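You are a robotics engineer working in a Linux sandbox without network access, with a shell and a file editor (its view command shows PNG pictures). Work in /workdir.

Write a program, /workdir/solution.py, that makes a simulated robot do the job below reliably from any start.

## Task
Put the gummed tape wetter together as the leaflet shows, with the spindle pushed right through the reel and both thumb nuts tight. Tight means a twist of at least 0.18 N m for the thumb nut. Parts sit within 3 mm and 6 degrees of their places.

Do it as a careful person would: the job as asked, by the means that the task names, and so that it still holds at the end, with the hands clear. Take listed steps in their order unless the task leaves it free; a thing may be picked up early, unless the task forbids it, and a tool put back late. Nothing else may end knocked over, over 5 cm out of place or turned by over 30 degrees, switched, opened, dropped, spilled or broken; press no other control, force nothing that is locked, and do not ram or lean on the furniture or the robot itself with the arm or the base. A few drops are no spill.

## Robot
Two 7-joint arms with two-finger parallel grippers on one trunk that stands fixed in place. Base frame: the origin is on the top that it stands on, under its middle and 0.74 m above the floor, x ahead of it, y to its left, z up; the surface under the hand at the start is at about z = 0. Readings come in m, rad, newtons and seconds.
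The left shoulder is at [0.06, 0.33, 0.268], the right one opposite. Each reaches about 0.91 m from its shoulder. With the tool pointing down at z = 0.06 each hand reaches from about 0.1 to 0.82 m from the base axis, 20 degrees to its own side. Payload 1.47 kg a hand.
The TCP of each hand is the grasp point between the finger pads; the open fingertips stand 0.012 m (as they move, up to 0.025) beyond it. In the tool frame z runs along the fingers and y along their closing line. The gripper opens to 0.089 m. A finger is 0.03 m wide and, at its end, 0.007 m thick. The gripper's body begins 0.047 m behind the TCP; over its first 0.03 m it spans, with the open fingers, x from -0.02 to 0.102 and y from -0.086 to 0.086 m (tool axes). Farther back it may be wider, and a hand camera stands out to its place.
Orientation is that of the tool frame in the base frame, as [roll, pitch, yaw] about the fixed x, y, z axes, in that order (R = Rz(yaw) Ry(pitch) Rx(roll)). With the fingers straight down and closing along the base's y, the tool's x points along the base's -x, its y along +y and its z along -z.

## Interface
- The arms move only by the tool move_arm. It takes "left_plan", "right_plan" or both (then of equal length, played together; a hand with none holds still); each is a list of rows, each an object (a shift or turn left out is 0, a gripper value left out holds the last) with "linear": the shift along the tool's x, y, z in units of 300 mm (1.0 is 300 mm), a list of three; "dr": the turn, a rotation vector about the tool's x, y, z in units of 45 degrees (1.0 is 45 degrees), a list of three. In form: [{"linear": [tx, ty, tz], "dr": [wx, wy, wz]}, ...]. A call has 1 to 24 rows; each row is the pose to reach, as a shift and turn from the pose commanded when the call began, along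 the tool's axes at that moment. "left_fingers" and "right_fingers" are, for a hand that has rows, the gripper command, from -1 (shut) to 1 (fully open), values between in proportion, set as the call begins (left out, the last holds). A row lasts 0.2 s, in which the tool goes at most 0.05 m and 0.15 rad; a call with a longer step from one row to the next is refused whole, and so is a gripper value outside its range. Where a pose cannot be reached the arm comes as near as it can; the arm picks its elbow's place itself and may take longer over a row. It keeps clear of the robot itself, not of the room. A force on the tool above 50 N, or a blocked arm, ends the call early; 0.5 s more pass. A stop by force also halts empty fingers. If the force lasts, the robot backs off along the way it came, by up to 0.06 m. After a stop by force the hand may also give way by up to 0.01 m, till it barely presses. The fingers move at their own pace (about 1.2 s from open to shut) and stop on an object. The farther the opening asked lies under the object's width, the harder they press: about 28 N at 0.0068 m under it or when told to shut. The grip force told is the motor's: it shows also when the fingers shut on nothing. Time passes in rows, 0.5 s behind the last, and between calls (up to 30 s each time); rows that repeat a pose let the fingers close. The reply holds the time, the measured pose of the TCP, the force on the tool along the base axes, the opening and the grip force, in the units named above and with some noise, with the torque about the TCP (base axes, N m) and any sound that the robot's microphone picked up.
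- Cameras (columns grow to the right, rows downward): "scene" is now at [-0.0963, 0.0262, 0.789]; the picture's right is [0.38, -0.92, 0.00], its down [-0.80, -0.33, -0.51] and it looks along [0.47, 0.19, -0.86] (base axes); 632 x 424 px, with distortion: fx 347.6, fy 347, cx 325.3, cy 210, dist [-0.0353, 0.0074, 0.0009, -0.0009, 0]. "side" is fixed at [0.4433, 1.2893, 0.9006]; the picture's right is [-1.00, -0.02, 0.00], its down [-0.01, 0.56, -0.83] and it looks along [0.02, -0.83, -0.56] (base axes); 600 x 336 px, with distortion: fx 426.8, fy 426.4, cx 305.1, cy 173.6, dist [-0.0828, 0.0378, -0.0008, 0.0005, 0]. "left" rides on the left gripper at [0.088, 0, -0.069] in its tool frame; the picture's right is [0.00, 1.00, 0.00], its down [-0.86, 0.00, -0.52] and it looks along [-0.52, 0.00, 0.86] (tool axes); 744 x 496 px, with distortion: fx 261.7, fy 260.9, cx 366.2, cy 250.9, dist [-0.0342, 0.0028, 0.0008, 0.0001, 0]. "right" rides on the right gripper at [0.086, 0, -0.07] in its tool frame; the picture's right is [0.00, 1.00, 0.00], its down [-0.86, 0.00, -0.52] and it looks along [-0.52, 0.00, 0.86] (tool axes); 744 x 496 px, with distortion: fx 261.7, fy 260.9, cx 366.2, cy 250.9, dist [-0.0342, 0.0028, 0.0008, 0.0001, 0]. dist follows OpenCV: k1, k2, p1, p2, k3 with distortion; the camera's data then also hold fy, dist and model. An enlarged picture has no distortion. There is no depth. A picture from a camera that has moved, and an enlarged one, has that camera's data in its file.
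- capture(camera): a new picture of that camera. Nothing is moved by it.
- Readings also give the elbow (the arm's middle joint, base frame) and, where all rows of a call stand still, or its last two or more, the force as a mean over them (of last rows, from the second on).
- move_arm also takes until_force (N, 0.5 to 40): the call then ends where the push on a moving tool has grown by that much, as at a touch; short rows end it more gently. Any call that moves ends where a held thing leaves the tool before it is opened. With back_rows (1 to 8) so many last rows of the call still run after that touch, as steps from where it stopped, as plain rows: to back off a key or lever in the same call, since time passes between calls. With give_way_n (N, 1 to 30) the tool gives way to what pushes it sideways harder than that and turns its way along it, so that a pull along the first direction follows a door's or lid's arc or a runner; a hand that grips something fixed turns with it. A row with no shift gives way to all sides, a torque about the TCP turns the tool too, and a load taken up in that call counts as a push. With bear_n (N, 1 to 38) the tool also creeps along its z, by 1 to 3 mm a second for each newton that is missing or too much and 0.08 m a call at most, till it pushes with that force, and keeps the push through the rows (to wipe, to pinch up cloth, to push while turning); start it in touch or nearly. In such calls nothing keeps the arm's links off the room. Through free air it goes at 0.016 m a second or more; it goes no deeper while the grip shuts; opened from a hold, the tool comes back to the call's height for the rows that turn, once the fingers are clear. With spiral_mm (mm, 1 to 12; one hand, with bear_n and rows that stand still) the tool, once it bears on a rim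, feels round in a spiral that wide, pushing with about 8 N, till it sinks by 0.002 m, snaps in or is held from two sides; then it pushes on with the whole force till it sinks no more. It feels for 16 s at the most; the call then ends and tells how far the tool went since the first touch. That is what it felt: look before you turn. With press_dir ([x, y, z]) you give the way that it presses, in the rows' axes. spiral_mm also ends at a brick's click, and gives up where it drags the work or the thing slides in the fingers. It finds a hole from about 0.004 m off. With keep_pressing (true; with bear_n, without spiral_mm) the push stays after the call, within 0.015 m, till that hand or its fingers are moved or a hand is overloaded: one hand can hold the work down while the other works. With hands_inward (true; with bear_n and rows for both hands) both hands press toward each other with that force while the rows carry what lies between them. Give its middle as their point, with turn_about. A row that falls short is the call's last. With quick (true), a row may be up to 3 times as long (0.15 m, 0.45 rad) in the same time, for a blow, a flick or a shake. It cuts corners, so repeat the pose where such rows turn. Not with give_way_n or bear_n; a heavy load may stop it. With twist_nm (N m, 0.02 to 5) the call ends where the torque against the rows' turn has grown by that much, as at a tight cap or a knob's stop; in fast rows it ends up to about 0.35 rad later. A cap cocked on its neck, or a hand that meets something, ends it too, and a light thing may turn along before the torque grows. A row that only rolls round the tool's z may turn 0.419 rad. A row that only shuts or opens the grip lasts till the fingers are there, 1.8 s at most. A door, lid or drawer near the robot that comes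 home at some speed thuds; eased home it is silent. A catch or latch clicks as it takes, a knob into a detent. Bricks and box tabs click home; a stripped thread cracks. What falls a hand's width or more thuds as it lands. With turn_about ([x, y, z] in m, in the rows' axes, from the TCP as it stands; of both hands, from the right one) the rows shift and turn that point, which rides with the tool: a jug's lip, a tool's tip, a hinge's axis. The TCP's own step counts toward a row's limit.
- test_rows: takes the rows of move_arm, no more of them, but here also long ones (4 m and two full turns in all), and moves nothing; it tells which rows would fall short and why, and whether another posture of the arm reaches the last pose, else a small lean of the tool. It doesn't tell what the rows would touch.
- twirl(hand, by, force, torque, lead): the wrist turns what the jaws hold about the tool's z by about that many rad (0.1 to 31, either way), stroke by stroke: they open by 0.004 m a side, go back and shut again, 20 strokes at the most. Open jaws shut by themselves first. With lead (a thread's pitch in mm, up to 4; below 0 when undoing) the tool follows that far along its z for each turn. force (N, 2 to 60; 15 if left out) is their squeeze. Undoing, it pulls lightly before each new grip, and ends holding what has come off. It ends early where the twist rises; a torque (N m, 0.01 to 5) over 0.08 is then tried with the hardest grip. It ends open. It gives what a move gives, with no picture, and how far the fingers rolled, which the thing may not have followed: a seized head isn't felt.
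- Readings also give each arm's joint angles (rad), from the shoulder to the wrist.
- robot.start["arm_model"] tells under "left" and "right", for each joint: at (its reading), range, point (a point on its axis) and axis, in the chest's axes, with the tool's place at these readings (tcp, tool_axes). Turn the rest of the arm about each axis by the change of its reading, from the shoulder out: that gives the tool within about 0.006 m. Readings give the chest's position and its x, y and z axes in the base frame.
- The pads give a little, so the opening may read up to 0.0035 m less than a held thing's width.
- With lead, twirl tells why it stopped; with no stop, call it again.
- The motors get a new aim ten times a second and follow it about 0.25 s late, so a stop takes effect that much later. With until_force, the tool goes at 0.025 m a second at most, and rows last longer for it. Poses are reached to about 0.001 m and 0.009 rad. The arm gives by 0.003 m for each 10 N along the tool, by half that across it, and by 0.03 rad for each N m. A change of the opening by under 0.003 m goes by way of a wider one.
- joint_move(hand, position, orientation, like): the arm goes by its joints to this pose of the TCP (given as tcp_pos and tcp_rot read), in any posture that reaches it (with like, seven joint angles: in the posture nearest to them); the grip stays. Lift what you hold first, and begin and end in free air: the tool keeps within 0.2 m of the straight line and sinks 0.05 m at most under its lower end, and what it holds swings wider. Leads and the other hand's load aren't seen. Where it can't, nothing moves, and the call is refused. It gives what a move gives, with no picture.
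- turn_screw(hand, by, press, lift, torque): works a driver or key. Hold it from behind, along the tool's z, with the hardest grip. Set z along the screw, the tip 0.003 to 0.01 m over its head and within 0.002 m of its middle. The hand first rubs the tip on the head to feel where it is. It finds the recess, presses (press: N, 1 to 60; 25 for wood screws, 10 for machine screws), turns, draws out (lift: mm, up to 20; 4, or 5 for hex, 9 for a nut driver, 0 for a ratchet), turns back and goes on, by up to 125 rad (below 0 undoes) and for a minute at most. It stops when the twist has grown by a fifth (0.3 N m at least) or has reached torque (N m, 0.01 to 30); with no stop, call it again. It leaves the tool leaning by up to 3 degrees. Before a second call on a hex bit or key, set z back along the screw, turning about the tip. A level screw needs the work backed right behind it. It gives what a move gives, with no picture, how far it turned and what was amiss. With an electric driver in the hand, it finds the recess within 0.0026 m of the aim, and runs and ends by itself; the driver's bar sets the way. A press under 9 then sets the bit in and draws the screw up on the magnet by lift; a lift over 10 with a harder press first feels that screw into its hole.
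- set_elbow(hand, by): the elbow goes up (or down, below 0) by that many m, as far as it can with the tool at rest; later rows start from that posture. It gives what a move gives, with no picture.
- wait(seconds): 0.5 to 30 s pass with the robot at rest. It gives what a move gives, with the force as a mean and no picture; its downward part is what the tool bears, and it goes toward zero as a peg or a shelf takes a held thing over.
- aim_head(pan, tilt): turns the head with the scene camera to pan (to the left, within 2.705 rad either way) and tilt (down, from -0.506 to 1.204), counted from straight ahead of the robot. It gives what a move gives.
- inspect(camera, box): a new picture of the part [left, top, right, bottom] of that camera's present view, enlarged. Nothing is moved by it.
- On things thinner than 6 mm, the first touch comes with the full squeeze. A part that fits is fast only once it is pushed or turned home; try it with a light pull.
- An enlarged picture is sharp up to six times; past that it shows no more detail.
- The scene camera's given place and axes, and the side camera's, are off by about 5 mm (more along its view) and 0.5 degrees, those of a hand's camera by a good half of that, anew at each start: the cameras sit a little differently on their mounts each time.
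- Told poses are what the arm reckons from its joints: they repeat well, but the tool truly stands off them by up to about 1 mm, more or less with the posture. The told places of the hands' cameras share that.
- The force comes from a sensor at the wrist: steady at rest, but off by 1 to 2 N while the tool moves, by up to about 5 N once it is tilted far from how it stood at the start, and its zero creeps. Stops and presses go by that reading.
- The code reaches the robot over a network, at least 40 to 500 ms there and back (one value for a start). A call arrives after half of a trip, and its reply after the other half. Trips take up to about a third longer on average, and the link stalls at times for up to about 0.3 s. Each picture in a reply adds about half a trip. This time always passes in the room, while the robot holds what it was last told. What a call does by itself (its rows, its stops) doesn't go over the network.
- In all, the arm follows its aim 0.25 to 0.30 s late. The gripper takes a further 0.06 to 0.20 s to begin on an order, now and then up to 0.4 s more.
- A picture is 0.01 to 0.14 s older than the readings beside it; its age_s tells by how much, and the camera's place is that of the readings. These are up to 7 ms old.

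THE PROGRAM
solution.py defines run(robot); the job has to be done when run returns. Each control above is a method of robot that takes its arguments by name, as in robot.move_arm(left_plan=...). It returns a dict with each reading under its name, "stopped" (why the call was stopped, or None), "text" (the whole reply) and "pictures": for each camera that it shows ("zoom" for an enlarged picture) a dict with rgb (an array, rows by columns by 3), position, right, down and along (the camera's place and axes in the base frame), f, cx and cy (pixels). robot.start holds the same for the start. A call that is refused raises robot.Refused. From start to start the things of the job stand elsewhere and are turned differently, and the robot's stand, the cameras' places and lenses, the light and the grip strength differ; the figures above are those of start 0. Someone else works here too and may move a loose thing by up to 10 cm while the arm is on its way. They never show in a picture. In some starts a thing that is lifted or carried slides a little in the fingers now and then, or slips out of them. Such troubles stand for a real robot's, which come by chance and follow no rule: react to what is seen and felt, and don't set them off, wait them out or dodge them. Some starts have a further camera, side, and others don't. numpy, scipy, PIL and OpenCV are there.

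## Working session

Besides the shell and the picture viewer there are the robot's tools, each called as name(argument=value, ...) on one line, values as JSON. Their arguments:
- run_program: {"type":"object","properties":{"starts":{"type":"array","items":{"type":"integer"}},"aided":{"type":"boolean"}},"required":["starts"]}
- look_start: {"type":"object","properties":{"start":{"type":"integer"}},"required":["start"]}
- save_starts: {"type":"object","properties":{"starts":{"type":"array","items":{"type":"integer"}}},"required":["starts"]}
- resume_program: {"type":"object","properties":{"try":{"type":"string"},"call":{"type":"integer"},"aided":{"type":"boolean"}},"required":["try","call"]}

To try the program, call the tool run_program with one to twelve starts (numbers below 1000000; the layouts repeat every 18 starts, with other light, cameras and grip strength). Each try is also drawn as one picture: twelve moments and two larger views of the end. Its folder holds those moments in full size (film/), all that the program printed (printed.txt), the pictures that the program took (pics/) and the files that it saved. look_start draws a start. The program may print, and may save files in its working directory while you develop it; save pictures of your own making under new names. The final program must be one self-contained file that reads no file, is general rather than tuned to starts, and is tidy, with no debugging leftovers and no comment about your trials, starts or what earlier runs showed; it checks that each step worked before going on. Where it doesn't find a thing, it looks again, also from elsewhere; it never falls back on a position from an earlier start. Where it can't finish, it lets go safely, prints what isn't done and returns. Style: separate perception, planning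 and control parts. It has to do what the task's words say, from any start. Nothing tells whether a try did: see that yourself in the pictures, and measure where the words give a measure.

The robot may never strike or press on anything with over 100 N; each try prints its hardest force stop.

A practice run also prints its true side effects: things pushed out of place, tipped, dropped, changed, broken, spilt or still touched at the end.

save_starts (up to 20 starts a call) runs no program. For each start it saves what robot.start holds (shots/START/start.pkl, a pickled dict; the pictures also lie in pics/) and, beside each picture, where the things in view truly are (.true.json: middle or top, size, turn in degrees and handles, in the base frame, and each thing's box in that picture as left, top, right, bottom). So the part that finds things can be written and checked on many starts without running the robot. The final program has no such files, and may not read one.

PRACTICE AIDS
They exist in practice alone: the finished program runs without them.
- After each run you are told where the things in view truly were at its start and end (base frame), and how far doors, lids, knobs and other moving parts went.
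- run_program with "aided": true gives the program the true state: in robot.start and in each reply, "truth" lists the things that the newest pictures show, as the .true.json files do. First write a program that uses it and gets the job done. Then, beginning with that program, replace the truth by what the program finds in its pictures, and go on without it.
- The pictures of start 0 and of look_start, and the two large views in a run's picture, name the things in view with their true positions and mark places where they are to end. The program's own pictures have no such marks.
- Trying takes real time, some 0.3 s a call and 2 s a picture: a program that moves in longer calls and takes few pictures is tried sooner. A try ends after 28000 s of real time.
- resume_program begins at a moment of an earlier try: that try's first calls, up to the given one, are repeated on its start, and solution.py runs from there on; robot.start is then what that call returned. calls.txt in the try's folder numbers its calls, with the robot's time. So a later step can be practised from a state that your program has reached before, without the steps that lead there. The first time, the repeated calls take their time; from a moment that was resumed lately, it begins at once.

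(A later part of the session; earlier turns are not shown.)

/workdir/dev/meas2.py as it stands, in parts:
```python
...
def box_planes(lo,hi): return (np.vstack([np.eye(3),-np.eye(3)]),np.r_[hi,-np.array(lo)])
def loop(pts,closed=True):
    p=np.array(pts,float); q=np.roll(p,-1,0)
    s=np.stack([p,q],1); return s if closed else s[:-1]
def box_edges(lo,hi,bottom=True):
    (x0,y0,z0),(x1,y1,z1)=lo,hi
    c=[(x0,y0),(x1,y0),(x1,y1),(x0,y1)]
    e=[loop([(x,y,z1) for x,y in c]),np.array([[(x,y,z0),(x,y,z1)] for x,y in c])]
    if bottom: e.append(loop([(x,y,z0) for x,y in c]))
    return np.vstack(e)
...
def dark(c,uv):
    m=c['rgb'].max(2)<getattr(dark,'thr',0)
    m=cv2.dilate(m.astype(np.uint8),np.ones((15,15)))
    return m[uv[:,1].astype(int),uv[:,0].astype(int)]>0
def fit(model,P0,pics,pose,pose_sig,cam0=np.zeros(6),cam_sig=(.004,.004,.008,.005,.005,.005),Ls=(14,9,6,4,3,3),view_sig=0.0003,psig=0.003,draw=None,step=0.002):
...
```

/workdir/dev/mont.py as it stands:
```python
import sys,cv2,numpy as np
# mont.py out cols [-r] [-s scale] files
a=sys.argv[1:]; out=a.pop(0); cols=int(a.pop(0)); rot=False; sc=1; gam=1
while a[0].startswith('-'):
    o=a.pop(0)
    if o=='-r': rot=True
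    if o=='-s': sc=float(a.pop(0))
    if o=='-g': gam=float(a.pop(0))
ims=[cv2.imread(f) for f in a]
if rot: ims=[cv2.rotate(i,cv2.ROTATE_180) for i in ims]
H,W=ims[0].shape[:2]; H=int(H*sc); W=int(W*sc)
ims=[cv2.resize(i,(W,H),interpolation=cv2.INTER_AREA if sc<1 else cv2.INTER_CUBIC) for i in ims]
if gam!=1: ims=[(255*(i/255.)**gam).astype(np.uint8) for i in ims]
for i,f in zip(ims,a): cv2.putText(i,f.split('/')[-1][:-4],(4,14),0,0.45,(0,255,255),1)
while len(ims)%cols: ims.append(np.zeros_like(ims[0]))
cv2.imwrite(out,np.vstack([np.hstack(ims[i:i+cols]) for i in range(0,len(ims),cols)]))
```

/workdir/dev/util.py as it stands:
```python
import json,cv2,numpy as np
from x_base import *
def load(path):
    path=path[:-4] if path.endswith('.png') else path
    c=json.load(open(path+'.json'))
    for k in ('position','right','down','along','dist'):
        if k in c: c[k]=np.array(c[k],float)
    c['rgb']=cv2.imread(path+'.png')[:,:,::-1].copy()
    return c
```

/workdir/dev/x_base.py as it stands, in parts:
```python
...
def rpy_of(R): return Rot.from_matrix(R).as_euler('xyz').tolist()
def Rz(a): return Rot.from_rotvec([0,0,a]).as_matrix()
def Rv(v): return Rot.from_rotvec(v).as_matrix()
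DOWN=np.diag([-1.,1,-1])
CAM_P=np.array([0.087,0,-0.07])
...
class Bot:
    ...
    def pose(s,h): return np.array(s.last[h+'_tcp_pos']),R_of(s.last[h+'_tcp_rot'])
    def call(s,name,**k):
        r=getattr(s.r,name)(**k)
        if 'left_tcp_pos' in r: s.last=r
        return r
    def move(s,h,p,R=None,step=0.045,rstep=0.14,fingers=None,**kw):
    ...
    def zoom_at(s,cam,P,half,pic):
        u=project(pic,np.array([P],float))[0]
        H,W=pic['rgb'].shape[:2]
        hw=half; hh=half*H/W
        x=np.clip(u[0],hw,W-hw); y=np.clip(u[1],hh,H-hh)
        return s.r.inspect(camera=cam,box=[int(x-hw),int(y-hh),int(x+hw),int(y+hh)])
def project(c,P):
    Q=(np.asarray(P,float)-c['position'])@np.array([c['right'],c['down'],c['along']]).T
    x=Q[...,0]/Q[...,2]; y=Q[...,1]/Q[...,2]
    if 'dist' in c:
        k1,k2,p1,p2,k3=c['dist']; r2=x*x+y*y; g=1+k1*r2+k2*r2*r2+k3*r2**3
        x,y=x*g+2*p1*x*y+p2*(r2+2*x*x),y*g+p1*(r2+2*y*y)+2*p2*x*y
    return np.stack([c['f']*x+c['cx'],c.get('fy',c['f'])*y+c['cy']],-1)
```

View /workdir/tmp/a.png

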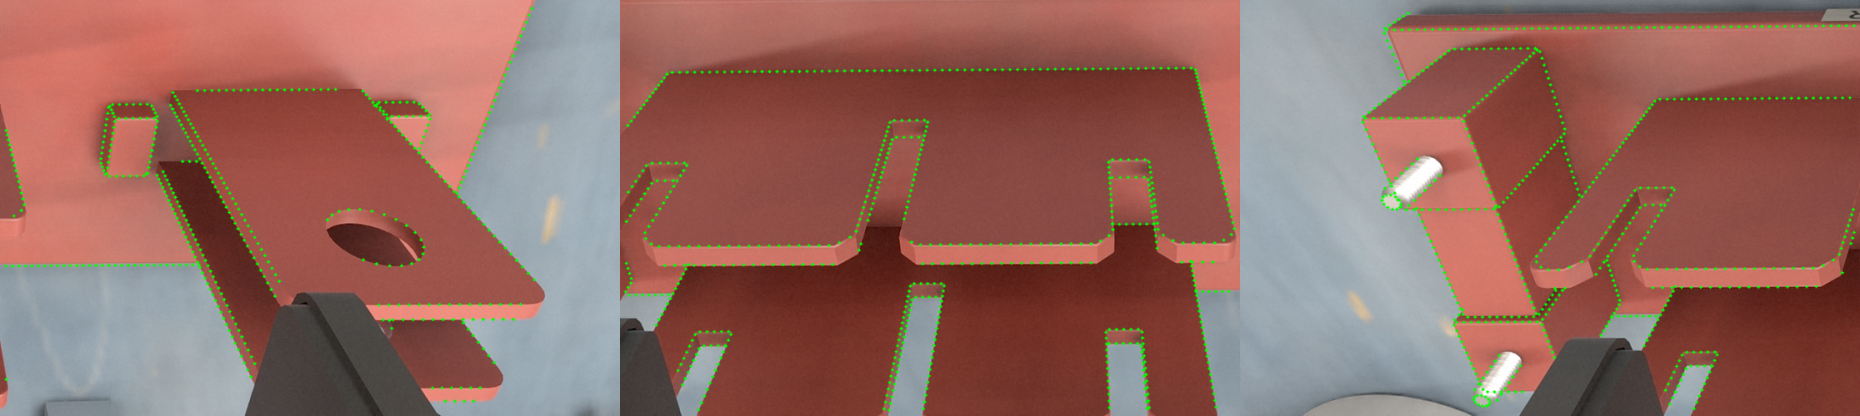

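```bash
cd /workdir/dev; cat > meas4.py <<'EOF'
from meas2 import *
def lathe(prof,eye,n=32):
    a=np.linspace(0,2*np.pi,n,endpoint=False); E=[];S=[]
    for y,r in prof: E.append(loop(np.c_[r*np.cos(a),a*0+y,r*np.sin(a)]))
    rho=np.hypot(eye[0],eye[2]); ph=np.arctan2(eye[2],eye[0])
    for (y0,r0),(y1,r1) in zip(prof,prof[1:]):
        if y1-y0<1e-6: continue
        k=(r1-r0)/(y1-y0); dl=np.arccos(np.clip((r0+k*(eye[1]-y0))/rho,-1,1))
        E.append(np.array([[(r*np.cos(ph+s*dl),y,r*np.sin(ph+s*dl)) for y,r in ((y0,r0),(y1,r1))] for s in (-1,1)]))
        N=np.vstack([np.c_[np.cos(a),a*0-k,np.sin(a)],[0,1,0],[0,-1,0]]); S.append((N,np.r_[a*0+r0-k*y0,y1+2.5e-4,-y0+2.5e-4]))
    return np.vstack(E),S
L=lambda *n:[load(f'../runs/004_start17/pics/{k}_zoom') for k in n]
mm=lambda d:{k:v/1000 for k,v in d.items()}
CL=np.array([-0.8,-2.19,7.33,-2.22,-4.52,2.49])/1000; tight=[1e-5]*6
dark.thr=0
R=Rz(np.radians(101))@Rv([np.radians(5),0,0])
print('spindle'); fit(lambda d,e:lathe([(-.046,d['rh']),(d['y1'],d['rh']),(d['y1'],d['rs']),(d['y2'],d['rs']),(.046,d['rt'])],e),mm(dict(rh=12.5,y1=0,rs=9.2,y2=35,rt=6)),L('031','034'),(np.array([.495,.304,.016]),R),[.001,.001,.001,.02,1e-5,.02],CL,tight,draw='../tmp/s1.png')
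def trough(d,e):
    E=[];S=[]
    for x,y,z in ((d['a'],d['b'],d['z']),(d['a']-d['t'],d['b']-d['t'],d['z']),(d['a'],d['b'],.001)):
        c=.004
        E.append(np.array([[(-x+c,s*y,z),(x-c,s*y,z)] for s in (-1,1)]+[[(s*x,-y+c,z),(s*x,y-c,z)] for s in (-1,1)]))
    return np.vstack(E),[box_planes((-d['a'],-d['b'],0),(d['a'],d['b'],d['z']))]
print('trough'); fit(trough,mm(dict(a=28,b=22.5,z=21,t=3)),L('037','041'),(np.array([.25,.279,0]),Rz(np.radians(107))),[.001,.001,1e-5,1e-5,1e-5,.02],CL,tight,draw='../tmp/s2.png')
def reel(d,e):
    E,S=lathe([(-.008,d['r']),(.008,d['r'])],e,64); a=np.linspace(0,2*np.pi,24,endpoint=False)
    return np.vstack([E]+[loop(np.c_[r*np.cos(a),a*0+y,r*np.sin(a)]) for r in (d['ro'],d['ri']) for y in (-.008,.008)]),S
print('reel'); fit(reel,mm(dict(r=60,ro=12,ri=10)),L('027','031','034'),(np.array([.41,.336,.068]),Rz(np.radians(-71))),[.001,.001,.001,.03,1e-5,.02],CL,tight,draw='../tmp/s3.png')
def bar(d,e):
    a=np.linspace(0,2*np.pi,24,endpoint=False); lo,hi=(-.012,-.045,0),(.012,.045,d['z'])
    return np.vstack([box_edges(lo,hi)]+[loop(np.c_[d['r']*np.cos(a),s*d['y']+d['r']*np.sin(a),a*0+d['z']]) for s in (-1,1)]),[box_planes(lo,hi)]
print('bar'); _,CR,_=fit(bar,mm(dict(z=9,r=3.7,y=31)),L('052','056'),(np.array([.304,-.093,0]),Rz(np.radians(169))),[.0004,.0004,1e-5,1e-5,1e-5,.01],Ls=(40,30,20,10,5,3,3),draw='../tmp/s4.png')
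def nut(d,e):
    a=np.linspace(0,2*np.pi,12,endpoint=False); b=np.linspace(0,2*np.pi,24,endpoint=False); r=d['R']
    return np.vstack([loop(np.c_[r*np.cos(a),r*np.sin(a),a*0+z]) for z in (0,d['z'])]+[loop(np.c_[d['r']*np.cos(b),d['r']*np.sin(b),b*0+d['z']])]),[(np.vstack([np.c_[np.cos(a+np.pi/12),np.sin(a+np.pi/12),a*0],[0,0,1]]),np.r_[a*0+r*np.cos(np.pi/12),d['z']])]
print('nut'); fit(nut,mm(dict(z=15,r=3.3,R=13)),L('059','062'),(np.array([.343,-.2,0]),Rz(np.radians(-68))),[.001,.001,1e-5,1e-5,1e-5,.1],CR,tight,Ls=(30,20,10,5,3,3),draw='../tmp/s5.png',step=.0005)
def roller(R):
    def f(d,e):
        h=[(d['yb'],R),(d['yb'],d['rc']),(d['yc'],d['rc']),(d['yd'],d['ra']),(.034,d['ra'])]
        return lathe([(-y,r) for y,r in h[::-1]]+h,e)
    return f
for nm,pic,c,yaw,Rr in (('press','049',(.5,-.126,.012),-170,.012),('wet','046',(.489,-.248,.02),67,.02),('guide','067',(.389,-.343,.031),-88,.009)):
    print(nm); fit(roller(Rr),mm(dict(yb=17,rc=6,yc=20.5,yd=22.3,ra=4)),L(pic),(np.array(c),Rz(np.radians(yaw))),[.001,.001,.001,1e-5,1e-5,.02],CR,tight,Ls=(20,10,5,3,3),draw=f'../tmp/s6{nm}.png',step=.001)
ims=[cv2.imread(f'../tmp/{n}.png') for n in ('s1','s2','s3','s4','s5','s6press','s6wet','s6guide')]
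t=[im[:,i:i+620] for im in ims for i in range(0,im.shape[1],620)]
t=[cv2.resize(x,None,fx=.6,fy=.6,interpolation=cv2.INTER_AREA) for x in t+[t[0]*0]]
cv2.imwrite('../tmp/a.png',np.vstack([np.hstack(t[i:i+5]) for i in (0,5,10)]))
EOF
python3 meas4.py | grep -v views
```

```text
spindle
pose [  0.2   -0.61  -1.38 -11.46   0.    -3.19] cam [-0.8  -2.19  7.33 -2.22 -4.52  2.49] med 0.25265709731260555
{'rh': 12.23, 'y1': 2.59, 'rs': 9.27, 'y2': 35.61, 'rt': 5.0}
trough
pose [ 0.72 -0.05  0.    0.    0.    3.66] cam [-0.8  -2.19  7.33 -2.22 -4.52  2.49] med 0.31708659852585186
{'a': 27.91, 'b': 22.56, 'z': 21.31, 't': 2.5}
reel
pose [ 0.19  0.77 -0.09 23.78 -0.   -2.44] cam [-0.8  -2.19  7.33 -2.22 -4.52  2.49] med 0.24134802008803688
{'r': 59.87, 'ro': 11.21, 'ri': 11.21}
bar
pose [ 0.02 -0.02  0.    0.    0.    6.16] cam [ 1.69 -3.45  5.75 -1.39 -2.84  0.76] med 0.3636912283638999
{'z': 0.01, 'r': 3.79, 'y': 31.25}
nut
pose [-0.75  0.6  -0.   -0.    0.   -4.33] cam [ 1.69 -3.45  5.75 -1.39 -2.84  0.76] med 0.02039657999959779
{'z': 18.17, 'r': 3.02, 'R': 11.8}
press
pose [ 0.2   0.83 -6.79  0.    0.   -2.43] cam [ 1.69 -3.45  5.75 -1.39 -2.84  0.76] med 0.3409262614583643
{'yb': 16.8, 'rc': 5.62, 'yc': 20.39, 'yd': 22.24, 'ra': 3.23}
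wet
pose [-0.3   0.46 -0.42 -0.   -0.    1.73] cam [ 1.69 -3.45  5.75 -1.39 -2.84  0.76] med 0.04869693156913371
{'yb': 17.61, 'rc': 4.27, 'yc': 21.06, 'yd': 21.12, 'ra': 3.13}
guide
pose [-0.68  0.86 -0.78 -0.    0.   -7.74] cam [ 1.69 -3.45  5.75 -1.39 -2.84  0.76] med 0.2897779716012471
{'yb': 17.41, 'rc': 6.14, 'yc': 21.47, 'yd': 23.38, 'ra': 4.07}
```

View /workdir/tmp/a.png

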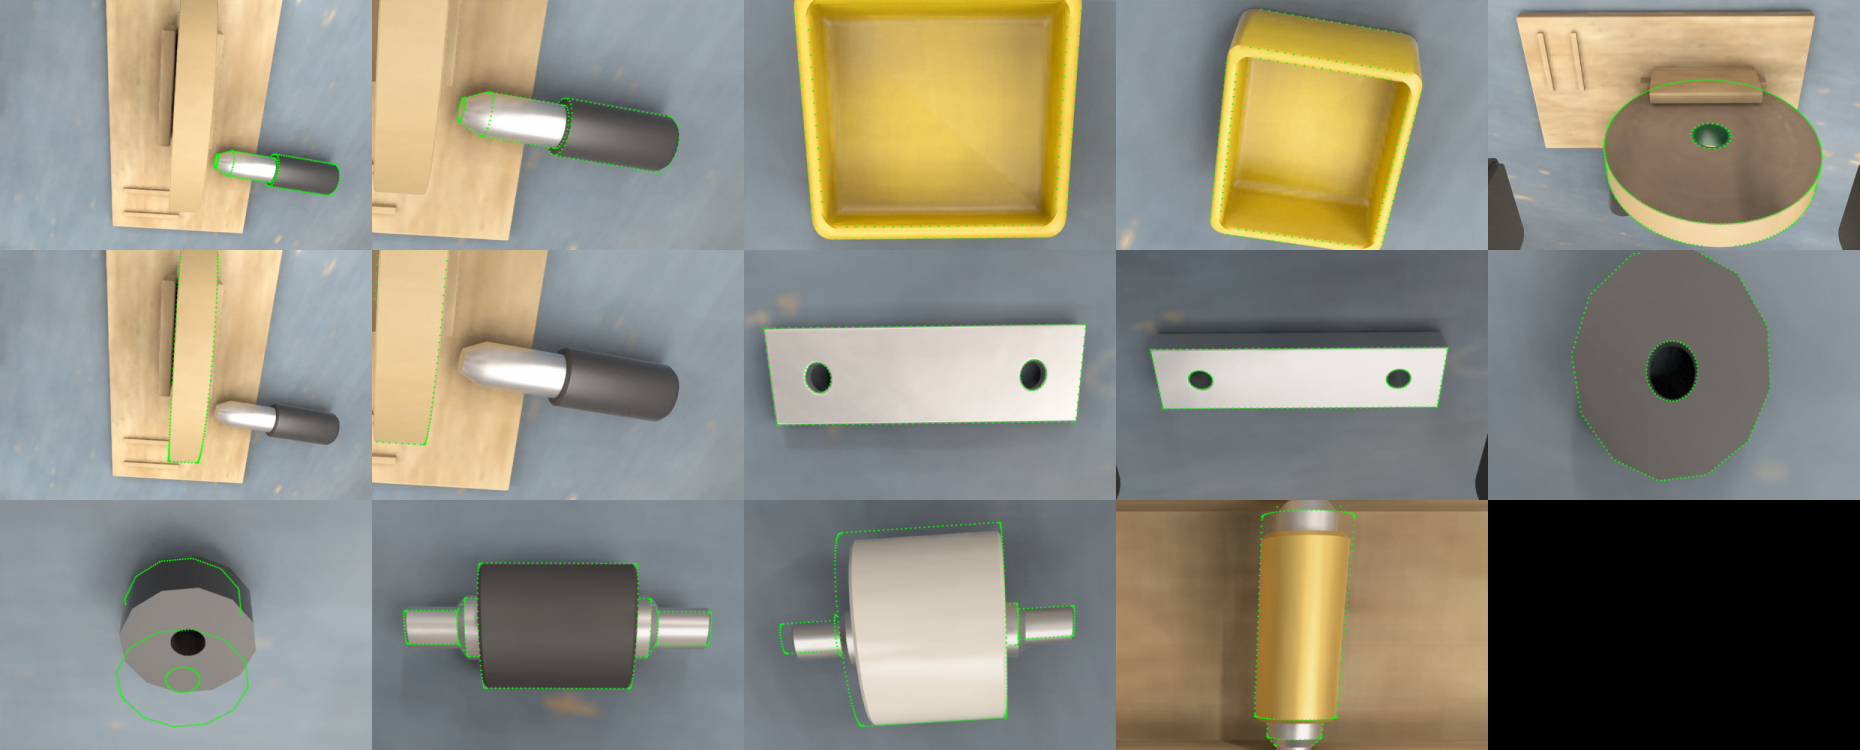

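```bash
cd /workdir/dev; python3 - <<'EOF'
s=open('meas4.py').read()
s=s.replace("_,CR,_=fit(bar,mm(dict(z=9,r=3.7,y=31))","_,CR,_=fit(lambda d,e:bar(dict(d,z=.009),e),mm(dict(r=3.7,y=31))").replace("Ls=(40,30,20,10,5,3,3),draw='../tmp/s4","cam0=np.array([1.7,1.2,13.4,-1.4,-2.8,.8])/1000,Ls=(10,5,3,3),draw='../tmp/s4")
s=s.replace("print('spindle'); fit","0 and fit").replace("print('trough'); fit","0 and fit").replace("print('reel'); fit","0 and fit")
open('meas5.py','w').write(s)
EOF
python3 meas5.py | grep -v views
cd ..; cat dev/x_base.py > solution.py; cat >> solution.py <<'EOF'
import json
def rows(b,h,poses):
    p0,R0=b.pose(h)
    return [{"linear":(R0.T@(np.array(p)-p0)/0.3).tolist(),"dr":(Rot.from_matrix(R0.T@R).as_rotvec()/(np.pi/4)).tolist()} for p,R in poses]
def run(robot):
    b=Bot(robot)
    for poses in ([([0.3,0.2,0.2],DOWN),([0.75,0.55,0.03],DOWN),([0.8,0.6,0.03],DOWN)],[([0.3,0.2,0.2],DOWN),([0.1,0.1,0.2],DOWN),([0.048,0.113,0.03],DOWN)],[([0.3,0.2,0.2],Rz(1.5)@DOWN),([0.3,0.2,0.2],Rz(3)@DOWN)],[([0.3,0.2,0.2],Rz(-1.5)@DOWN),([0.3,0.2,0.2],Rz(-3)@DOWN)]):
        r=robot.test_rows(left_plan=rows(b,'left',poses)); print({k:v for k,v in r.items()})
    b.move('right',[0.35,-0.45,0.35])
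    b.move('left',[0.35,0.0,0.32],DOWN)
    robot.aim_head(pan=0.0,tilt=0.9)
    pic=robot.capture(camera='scene')['pictures']['scene']
    b.zoom_at('scene',[0.35,0,0.39],80,pic)
    robot.capture(camera='left')
    for f in (0.0,-0.6,-1):
        r=b.move('left',[0.35,0.0,0.32],DOWN,fingers=f); print(r['time'],r['left_grip_width'])
        robot.capture(camera='left')
        b.zoom_at('scene',[0.35,0,0.39],80,pic)
    b.move('left',[0.35,0.0,0.32],Rz(-np.pi/2)@DOWN,fingers=-0.6)
    b.zoom_at('scene',[0.35,0,0.39],80,pic)
    b.move('left',[0.35,0.0,0.32],Rz(-np.pi)@DOWN)
    b.zoom_at('scene',[0.35,0,0.39],80,pic)
    R=Rz(-np.pi)@Rv([0,-0.5,0])@DOWN
    r=b.move('left',[0.3,0.0,0.35],R); print(r['text'])
    robot.capture(camera='left')
    robot.capture(camera='side')
EOF
```

```text
bar
pose [-0.   -0.   -0.    0.   -0.   -5.21] cam [ 2.01  1.77 12.38 -1.3  -3.35  0.34] med 0.0
{'r': 3.73, 'y': 30.88}
nut
pose [-0.53  1.31 -0.    0.   -0.   -5.39] cam [ 2.01  1.77 12.38 -1.3  -3.35  0.34] med 0.048678826104645495
{'z': 13.53, 'r': 3.02, 'R': 12.02}
press
pose [ 0.06 -0.01  0.05  0.    0.   -3.15] cam [ 2.01  1.77 12.38 -1.3  -3.35  0.34] med 0.0
{'yb': 17.48, 'rc': 5.82, 'yc': 20.33, 'yd': 22.02, 'ra': 4.44}
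wet
pose [-0.36  0.05 -0.06  0.    0.    2.03] cam [ 2.01  1.77 12.38 -1.3  -3.35  0.34] med 0.0
{'yb': 17.42, 'rc': 5.86, 'yc': 20.72, 'yd': 22.05, 'ra': 5.07}
guide
pose [-0.05  0.94 -0.48 -0.    0.   -7.76] cam [ 2.01  1.77 12.38 -1.3  -3.35  0.34] med 0.027695894444954343
{'yb': 17.3, 'rc': 5.62, 'yc': 20.26, 'yd': 22.07, 'ra': 4.31}
```

run_program(starts=[17])

```text
start 17: the program ran to its end; ended at 15 s after 26 calls; force stops 0; side effects: none; picture: runs/005_start17/film.png
truly, at the start (base frame, m): tape wetter frame middle [0.265, 0.09, 0.048], turned 167.0 degrees; gummed tape reel middle [0.41, 0.336, 0.068], turned -71.0 degrees; reel spindle middle [0.495, 0.304, 0.016], turned 101.0 degrees; water trough middle [0.25, 0.279, 0.011], turned 107.0 degrees; wetting roller middle [0.489, -0.248, 0.02], turned 67.0 degrees; guide roller middle [0.389, -0.343, 0.031], turned -88.0 degrees; pressure roller middle [0.5, -0.126, 0.012], turned -170.0 degrees; guide roller middle [0.393, -0.457, 0.031], turned -88.0 degrees; tear bar middle [0.304, -0.093, 0.005], turned 169.0 degrees; thumb nut middle [0.177, -0.173, 0.008], turned 108.0 degrees; thumb nut middle [0.343, -0.2, 0.008], turned -68.0 degrees; reel holder middle [0.418, 0.312, 0.02], turned -71.0 degrees; leaflet middle [0.662, -0.021, 0.133], turned -92.0 degrees; roller rack middle [0.39, -0.364, 0.018], turned -88.0 degrees
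truly, at the end (base frame, m): tape wetter frame middle [0.265, 0.09, 0.048], turned 167.0 degrees; gummed tape reel middle [0.41, 0.336, 0.068], turned -71.0 degrees; reel spindle middle [0.495, 0.304, 0.016], turned 101.0 degrees; water trough middle [0.25, 0.279, 0.011], turned 107.0 degrees; wetting roller middle [0.489, -0.248, 0.02], turned 67.0 degrees; guide roller middle [0.389, -0.343, 0.031], turned -88.0 degrees; pressure roller middle [0.5, -0.126, 0.012], turned -170.0 degrees; guide roller middle [0.393, -0.457, 0.031], turned -88.0 degrees; tear bar middle [0.304, -0.093, 0.005], turned 169.0 degrees; thumb nut middle [0.177, -0.173, 0.008], turned 108.0 degrees; thumb nut middle [0.343, -0.2, 0.008], turned -68.0 degrees; roller rack middle [0.39, -0.364, 0.018], turned -88.0 degrees; leaflet middle [0.662, -0.021, 0.133], turned -92.0 degrees; reel holder middle [0.418, 0.312, 0.02], turned -71.0 degrees
{'stopped': None, 'text': 'left hand would fall short: row 2, 3 (row 2: joint 7 at its end (1 is at the shoulder); short by 0.022 m and 0.0 rad; no clear posture reaches the last pose from here)', 'left hand would fall short': 'row 2, 3 (row 2: joint 7 at its end (1 is at the shoulder); short by 0.022 m and 0.0 rad; no clear posture reaches the last pose from here)', 'pictures': {}}
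{'stopped': None, 'text': 'every row is in reach', 'every row is in reach': '', 'pictures': {}}
{'stopped': None, 'text': 'every row is in reach', 'every row is in reach': '', 'pictures': {}}
{'stopped': None, 'text': 'left hand would fall short: row 2 (row 2: joint 2, 7 at its end (1 is at the shoulder); short by 0.001 m and 1.309 rad; another posture of the arm reaches the last pose)', 'left hand would fall short': 'row 2 (row 2: joint 2, 7 at its end (1 is at the shoulder); short by 0.001 m and 1.309 rad; another posture of the arm reaches the last pose)', 'pictures': {}}
6.4 0.0448
7.9 0.0176
9.3 0.0
time: 14.8
left_tcp_pos: [0.3476, 0.0003, 0.3193]
left_tcp_rot: [3.138, 0.005, 1.396]
left_ft_force: [0.2, 0.0, 0.2]
left_ft_torque: [0.01, 0.04, 0.01]
left_grip_width: 0.0179
left_gripper_force: 0.1
left_joint angles: [3.06, -1.55, -0.763, 1.799, -1.316, 2.339, -3.058]
left_elbow: [0.3539, 0.3179, 0.312]
left hand out of reach, approached as far as the arm can: row 1 (row 1: joint 1, 7 at its end (1 is at the shoulder); short by 0.004 m and 0.122 rad)
right_tcp_pos: [0.3497, -0.4499, 0.3502]
right_tcp_rot: [3.14, 0.0, 3.14]
right_ft_force: [-0.1, 0.0, -0.3]
right_ft_torque: [-0.02, -0.02, 0.01]
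right_grip_width: 0.0888
right_gripper_force: 0.1
right_joint angles: [0.867, -0.929, -0.733, 2.15, -0.574, 1.742, -2.878]
right_elbow: [-0.0502, -0.5141, 0.4749]
left joints allow a turn about the tool's z of: [0.0, -6.283]
chest position: [0.0001, -0.0001, 0.2681]
chest axes: [[1.0, 0.0, 0.0], [0.0, 1.0, 0.0], [0.0, 0.0, 1.0]]
head pan, tilt: [-0.002, 0.902]
```

```bash
cd /workdir; ls runs/005_start17/pics/*.png | xargs -n1 basename | tr '\n' ' '; Z=($(ls runs/005_start17/pics/*zoom.png)); Lf=($(ls runs/005_start17/pics/*left.png)); python3 dev/mont.py tmp/a.png 3 -g 0.7 -s 0.85 ${Z[0]} ${Z[2]} ${Z[4]} ${Lf[1]} ${Lf[3]} runs/005_start17/pics/*6_side.png
```

```text
000_left.png 000_right.png 000_scene.png 000_side.png 008_scene.png 009_zoom.png 010_left.png 012_left.png 013_zoom.png 015_left.png 016_zoom.png 018_left.png 019_zoom.png 022_zoom.png 024_zoom.png 026_left.png 027_side.png [ WARN:0@0.051] global loadsave.cpp:275 findDecoder imread_('runs/005_start17/pics/*6_side.png'): can't open/read file: check file path/integrity
Traceback (most recent call last):
  File "/workdir/dev/mont.py", line 12, in <module>
    ims=[cv2.resize(i,(W,H),interpolation=cv2.INTER_AREA if sc<1 else cv2.INTER_CUBIC) for i in ims]
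         ~~~~~~~~~~^^^^^^^^^^^^^^^^^^^^^^^^^^^^^^^^^^^^^^^^^^^^^^^^^^^^^^^^^^^^^^^^^^^
cv2.error: OpenCV(4.12.0) /io/opencv/modules/imgproc/src/resize.cpp:4208: error: (-215:Assertion failed) !ssize.empty() in function 'resize'
```

View /workdir/tmp/a.png

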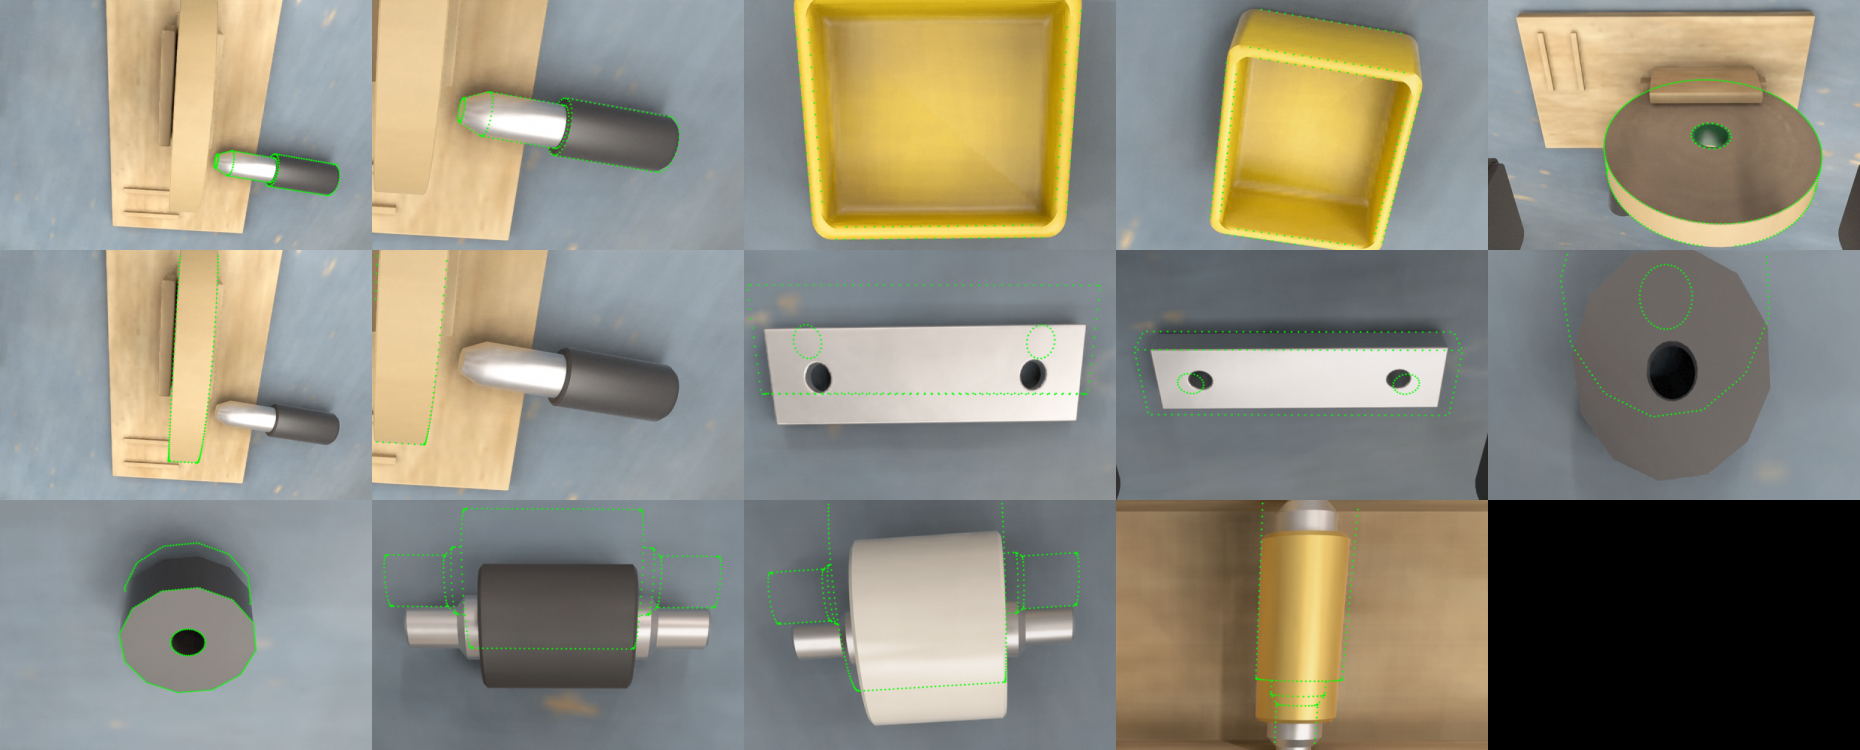

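```bash
cd /workdir/dev; sed -i 's/\[1.7,1.2,13.4,/[1.69,1.2,-1.95,/' meas5.py; python3 meas5.py | grep -v views; cd ..; Z=($(ls runs/005_start17/pics/*zoom.png)); Lf=($(ls runs/005_start17/pics/*left.png)); python3 dev/mont.py tmp/b.png 3 -g 0.7 -s 0.95 ${Z[0]} ${Z[2]} ${Z[4]} ${Lf[1]} ${Lf[3]} runs/005_start17/pics/027_side.png
```

```text
bar
pose [ 0.01  0.   -0.    0.    0.    5.01] cam [ 1.92  1.15 -1.92 -1.55 -4.2   1.77] med 0.43183553947845743
{'r': 3.8, 'y': 31.25}
nut
pose [-0.2   1.25  0.    0.   -0.   -5.94] cam [ 1.91  1.15 -1.92 -1.55 -4.2   1.77] med 0.1267978530074732
{'z': 15.0, 'r': 3.35, 'R': 13.17}
press
pose [ 0.16  0.94 -1.19 -0.   -0.   -0.18] cam [ 1.91  1.15 -1.92 -1.55 -4.2   1.77] med 0.3073553170839952
{'yb': 17.06, 'rc': 6.28, 'yc': 20.61, 'yd': 22.52, 'ra': 3.6}
wetTraceback (most recent call last):
  File "/workdir/dev/meas5.py", line 43, in <module>
    print(nm); fit(roller(Rr),mm(dict(yb=17,rc=6,yc=20.5,yd=22.3,ra=4)),L(pic),(np.array(c),Rz(np.radians(yaw))),[.001,.001,.001,1e-5,1e-5,.02],CR,tight,Ls=(20,10,5,3,3),draw=f'../tmp/s6{nm}.png',step=.001)
               ~~~^^^^^^^^^^^^^^^^^^^^^^^^^^^^^^^^^^^^^^^^^^^^^^^^^^^^^^^^^^^^^^^^^^^^^^^^^^^^^^^^^^^^^^^^^^^^^^^^^^^^^^^^^^^^^^^^^^^^^^^^^^^^^^^^^^^^^^^^^^^^^^^^^^^^^^^^^^^^^^^^^^^^^^^^^^^^^^^^^^^^^^^^^^^^
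  File "/workdir/dev/meas2.py", line 80, in fit
    s=least_squares(res,z,max_nfev=6,diff_step=None); z=s.x
    return func(*args, **kwargs)
    result = trf(vector_fun.fun, vector_fun.jac, x0, f0, J0, lb, ub, ftol, xtol,
                 gtol, max_nfev, x_scale, loss_function, tr_solver,
                 tr_options.copy(), verbose, callback=callback_wrapped)
    return trf_no_bounds(
        fun, jac, x0, f0, J0, ftol, xtol, gtol, max_nfev, x_scale,
        loss_function, tr_solver, tr_options, verbose, callback=callback)
    f_new = fun(x_new)
    self._update_fun()
    ~~~~~~~~~~~~~~~~^^
    self.f = self.fun_wrapped(xp_copy(self.x))
             ~~~~~~~~~~~~~~~~^^^^^^^^^^^^^^^^^
    return np.atleast_1d(self.fun(x))
                         ~~~~~~~~^^^
    return self.f(x, *self.args, **self.kwargs)
           ~~~~~~^^^^^^^^^^^^^^^^^^^^^^^^^^^^^^
  File "/workdir/dev/meas2.py", line 76, in res
    E,S=model(d,R.T@(c['position']-t)); P=E[idx,0]*(1-fr)+E[idx,1]*fr
                                          ~^^^^^^^
IndexError: index 330 is out of bounds for axis 0 with size 330
```

View /workdir/tmp/b.png

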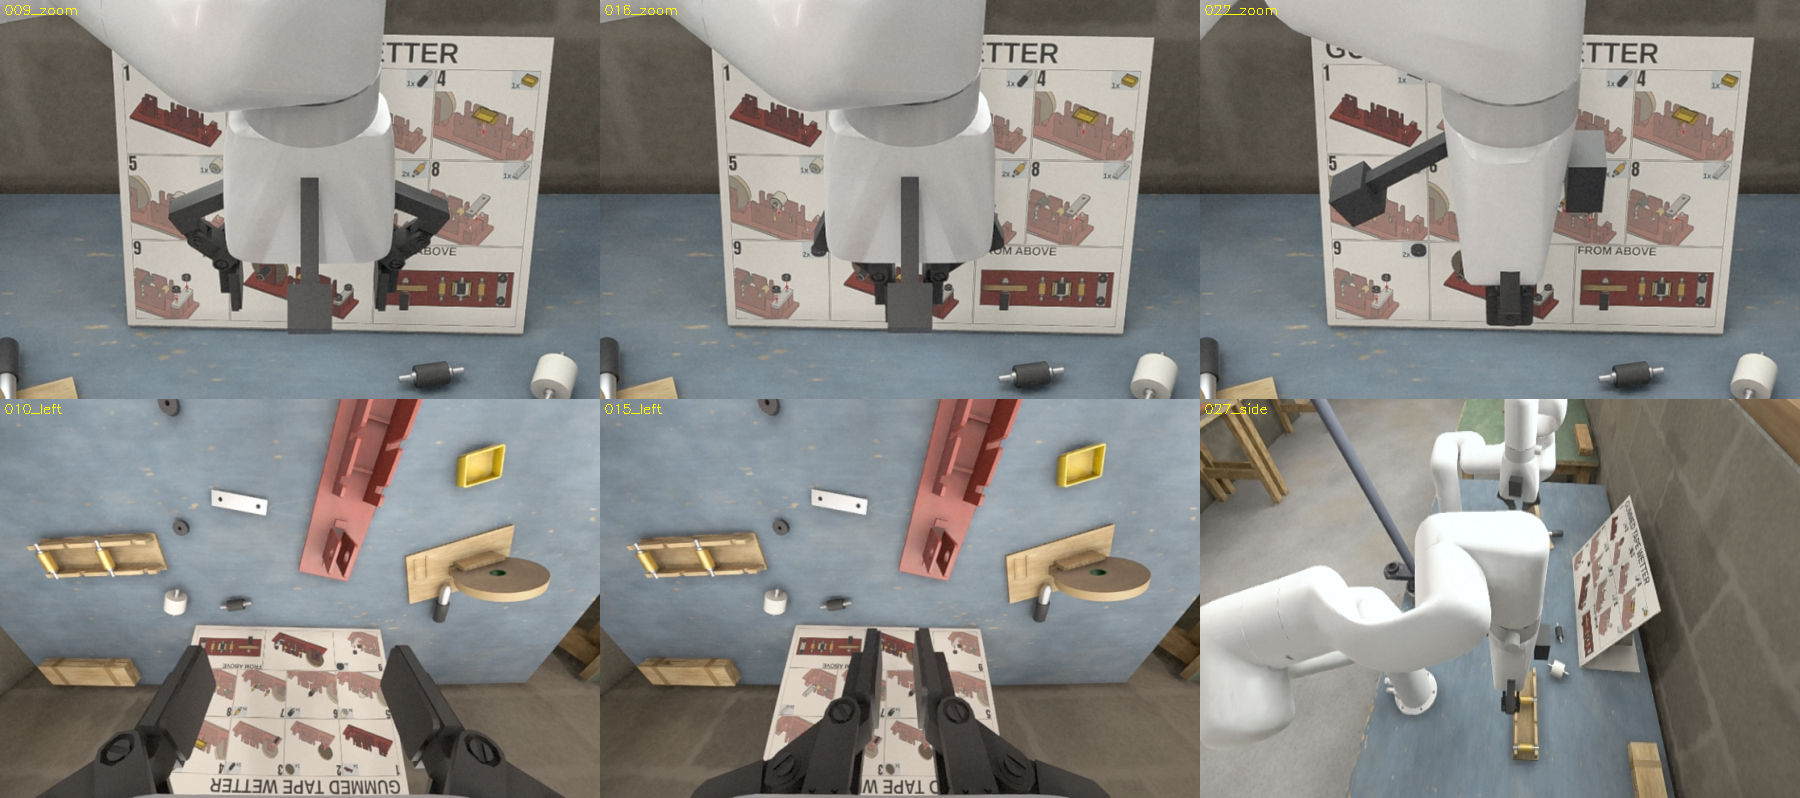

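```bash
cd /workdir; cat dev/x_base.py > solution.py; cat >> solution.py <<'EOF'
def jm(b,h,p,R,like):
    t=b.last['time']
    r=b.call('joint_move',hand=h,position=list(map(float,p)),orientation=rpy_of(R),like=like)
    print(round(r['time']-t,1),r['stopped'],np.round(b.pose(h)[0]-p,4),r[h+'_joint angles'],[l for l in r['text'].split('\n') if ':' not in l])
    return r
def run(robot):
    b=Bot(robot)
    jm(b,'right',[0.35,-0.4,0.3],Rz(np.pi/2)@DOWN,[0,0,0,1.8,0,1.5,0])
    jm(b,'left',[0.38,0.1,0.27],Rz(np.pi)@DOWN,[0.6,0,0,1.8,0,1.5,0])
    R=Rz(np.pi/2)@Rv([0,-1.03,0])@DOWN
    jm(b,'right',np.array([0.38,-0.3,0.35])-R@CAM_P,R,[0,0,0,1.8,0,1.5,0])
    pic=robot.capture(camera='right')['pictures']['right']
    b.call('move_arm',left_plan=[{}]*8,left_fingers=-0.55)
    b.zoom_at('right',[0.38,0.1,0.345],130,pic)
    jm(b,'left',[0.38,0.1,0.27],Rz(np.pi/2)@DOWN,[0.6,0,0,1.8,0,1.5,0])
    b.zoom_at('right',[0.38,0.1,0.345],130,pic)
    b.call('move_arm',left_plan=[{}]*8,left_fingers=1)
    b.zoom_at('right',[0.38,0.1,0.345],130,pic)
    R=Rz(np.pi*0.75)@Rv([0,-0.6,0])@DOWN
    jm(b,'right',np.array([0.3,-0.25,0.35])-R@CAM_P,R,[0,0,0,1.8,0,1.5,0])
    robot.capture(camera='right')
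    jm(b,'right',[0.35,-0.4,0.3],Rz(np.pi/2)@DOWN,[0,0,0,1.8,0,1.5,0])
    R=Rz(np.pi)@Rv([0,-0.6,0])@DOWN
    jm(b,'left',np.array([0.42,0.05,0.35])-R@CAM_P,R,[0.6,0,0,1.8,0,1.5,0])
    robot.capture(camera='left')
    jm(b,'left',[0.38,0.1,0.2],Rz(np.pi)@DOWN,[0.6,0,0,1.8,0,1.5,0])
    p,R=b.pose('left')
    for d in ([0.0005,0,0],[0.001,0,0],[0.001,0.0005,0],[0.001,0.0005,-0.001],[0.001,0.0005,-0.02],[0.001,0.0005,-0.02]):
        r=b.move('left',p+d,R); print(d,np.round(b.pose('left')[0]-p,4),r['left_tcp_rot'],r['time'])
        r=b.call('wait',seconds=0.5); print('   ',np.round(b.pose('left')[0]-p,4),r['left_tcp_rot'],r['left_ft_force'])
    print(r['text'])
EOF
```

```text
(no output)
```

run_program(starts=[17])

```text
start 17: the program ran to its end; ended at 38 s after 28 calls; force stops 0; side effects: none; picture: runs/006_start17/film.png
truly, at the start (base frame, m): tape wetter frame middle [0.265, 0.09, 0.048], turned 167.0 degrees; gummed tape reel middle [0.41, 0.336, 0.068], turned -71.0 degrees; reel spindle middle [0.495, 0.304, 0.016], turned 101.0 degrees; water trough middle [0.25, 0.279, 0.011], turned 107.0 degrees; wetting roller middle [0.489, -0.248, 0.02], turned 67.0 degrees; guide roller middle [0.389, -0.343, 0.031], turned -88.0 degrees; pressure roller middle [0.5, -0.126, 0.012], turned -170.0 degrees; guide roller middle [0.393, -0.457, 0.031], turned -88.0 degrees; tear bar middle [0.304, -0.093, 0.005], turned 169.0 degrees; thumb nut middle [0.177, -0.173, 0.008], turned 108.0 degrees; thumb nut middle [0.343, -0.2, 0.008], turned -68.0 degrees; reel holder middle [0.418, 0.312, 0.02], turned -71.0 degrees; leaflet middle [0.662, -0.021, 0.133], turned -92.0 degrees; roller rack middle [0.39, -0.364, 0.018], turned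 -88.0 degrees
truly, at the end (base frame, m): tape wetter frame middle [0.265, 0.09, 0.048], turned 167.0 degrees; gummed tape reel middle [0.41, 0.336, 0.068], turned -71.0 degrees; reel spindle middle [0.495, 0.304, 0.016], turned 101.0 degrees; water trough middle [0.25, 0.279, 0.011], turned 107.0 degrees; wetting roller middle [0.489, -0.248, 0.02], turned 67.0 degrees; guide roller middle [0.389, -0.343, 0.031], turned -88.0 degrees; pressure roller middle [0.5, -0.126, 0.012], turned -170.0 degrees; guide roller middle [0.393, -0.457, 0.031], turned -88.0 degrees; tear bar middle [0.304, -0.093, 0.005], turned 169.0 degrees; thumb nut middle [0.177, -0.173, 0.008], turned 108.0 degrees; thumb nut middle [0.343, -0.2, 0.008], turned -68.0 degrees; reel holder middle [0.418, 0.312, 0.02], turned -71.0 degrees; roller rack middle [0.39, -0.364, 0.018], turned -88.0 degrees; leaflet middle [0.662, -0.021, 0.133], turned -92.0 degrees
4.5 None [-0.0002 -0.0004 -0.0003] [-1.061, -0.787, 0.576, 2.368, 0.401, 1.484, 0.899] []
4.1 None [-0.0004 -0.0004  0.0002] [0.237, -0.297, 0.346, 2.204, 0.106, 1.22, 0.531] []
1.5 None [ 0.     -0.0002 -0.0005] [-0.71, -0.536, 0.337, 2.311, 1.093, 1.826, 1.133] []
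2.4 None [-0.0002  0.0002  0.0001] [1.065, -0.304, -0.393, 2.204, -0.124, 1.222, -0.843] []
1.4 None [-0.0004 -0.0003  0.0001] [-0.354, -0.78, 0.344, 2.349, 0.635, 2.0, 0.757] []
1.7 None [ 0.0001 -0.0003  0.    ] [-1.068, -0.784, 0.581, 2.361, 0.401, 1.489, 0.899] []
2.4 None [0.0005 0.0005 0.0006] [0.932, 0.03, -0.333, 1.705, 0.354, 1.902, 0.627] []
1.9 None [-0.0005 -0.0002  0.0002] [0.29, -0.23, 0.318, 2.354, 0.084, 1.009, 0.557] []
[0.0005, 0, 0] [0.001  0.     0.0001] [-3.14, 0.0, 0.002] 27.3
    [ 0.0011 -0.0001  0.0002] [-3.14, 0.0, 0.002] [0.2, -0.1, 0.0]
[0.001, 0, 0] [ 0.0011 -0.0001  0.0002] [-3.14, 0.0, 0.002] 29.2
    [ 0.0011 -0.0001  0.0002] [-3.14, 0.0, 0.002] [0.1, -0.2, 0.1]
[0.001, 0.0005, 0] [ 0.0014  0.001  -0.0008] [-3.14, 0.0, 0.002] 31.0
    [ 0.0013  0.001  -0.0008] [-3.14, 0.0, 0.002] [0.1, 0.1, 0.1]
[0.001, 0.0005, -0.001] [-0.0001  0.0004 -0.0012] [-3.138, 0.009, 0.002] 32.8
    [ 0.0001  0.0003 -0.001 ] [-3.14, 0.009, 0.002] [0.2, 0.2, 0.0]
[0.001, 0.0005, -0.02] [ 0.0016  0.0006 -0.0195] [-3.14, 0.0, 0.002] 34.7
    [ 0.0013  0.0006 -0.0195] [-3.14, 0.0, 0.002] [0.1, 0.2, 0.1]
[0.001, 0.0005, -0.02] [ 0.0012  0.0005 -0.0206] [-3.14, 0.0, 0.002] 36.5
    [ 0.0012  0.0005 -0.0205] [-3.14, 0.0, 0.002] [0.1, 0.2, -0.2]
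time: 37.6
left_tcp_pos: [0.3807, 0.1003, 0.1797]
left_tcp_rot: [-3.14, 0.0, 0.002]
left_ft_force: [0.1, 0.2, -0.2]
left_mean force: [0.09, 0.13, -0.21]
left_ft_torque: [-0.02, 0.02, 0.01]
left_grip_width: 0.0888
left_gripper_force: 0.0
left_joint angles: [0.288, -0.201, 0.323, 2.389, 0.077, 0.944, 0.562]
left_elbow: [0.0461, 0.3171, 0.5648]
right_tcp_pos: [0.35, -0.4001, 0.2999]
right_tcp_rot: [3.141, 0.002, -1.569]
right_ft_force: [0.0, -0.2, -0.2]
right_mean force: [0.04, -0.26, -0.2]
right_ft_torque: [0.03, 0.01, 0.0]
right_grip_width: 0.0888
right_gripper_force: 0.1
right_joint angles: [-1.065, -0.791, 0.579, 2.367, 0.403, 1.485, 0.899]
right_elbow: [-0.001, -0.1611, 0.5049]
chest position: [0.0001, -0.0001, 0.2681]
chest axes: [[1.0, 0.0, 0.0], [0.0, 1.0, 0.0], [0.0, 0.0, 1.0]]
head pan, tilt: [-0.126, 1.072]
```

```bash
cd /workdir; ls runs/006_start17/pics/*.png | xargs -n1 basename | tr '\n' ' '; cd dev; python3 - <<'EOF'
from util import *
import glob
fs=sorted(glob.glob('../runs/006_start17/pics/*zoom.png'))
ims=[]
for f in fs:
    c=load(f); 
    # orthophoto on plane y=0.1 : 2 px/mm, x across, z up
    X,Z=np.meshgrid(np.arange(-130,130,.5),np.arange(230,-40,-.5))
    P=np.stack([.38+X/1000,X*0+.1,.27+Z/1000],-1); uv=project(c,P).astype(np.float32)
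    im=cv2.remap(c['rgb'][:,:,::-1],uv[...,0],uv[...,1],cv2.INTER_LINEAR)
    for x in range(-120,121,20): cv2.line(im,((x+130)*2,0),((x+130)*2,540),(0,160,0),1); cv2.putText(im,str(x),((x+130)*2+1,535),0,.35,(0,255,255))
    for z in range(-20,221,20): cv2.line(im,(0,(230-z)*2),(520,(230-z)*2),(0,160,0),1); cv2.putText(im,str(z),(0,(230-z)*2-2),0,.35,(0,255,255))
    ims.append(im)
cv2.imwrite('../tmp/a.png',np.hstack(ims))
EOF
cd ..; python3 dev/mont.py tmp/b.png 2 -r $(ls runs/006_start17/pics/*right.png | tail -1) $(ls runs/006_start17/pics/*left.png | tail -1)
```

```text
000_left.png 000_right.png 000_scene.png 000_side.png 005_right.png 007_zoom.png 010_zoom.png 012_zoom.png 014_right.png 018_left.png 
```

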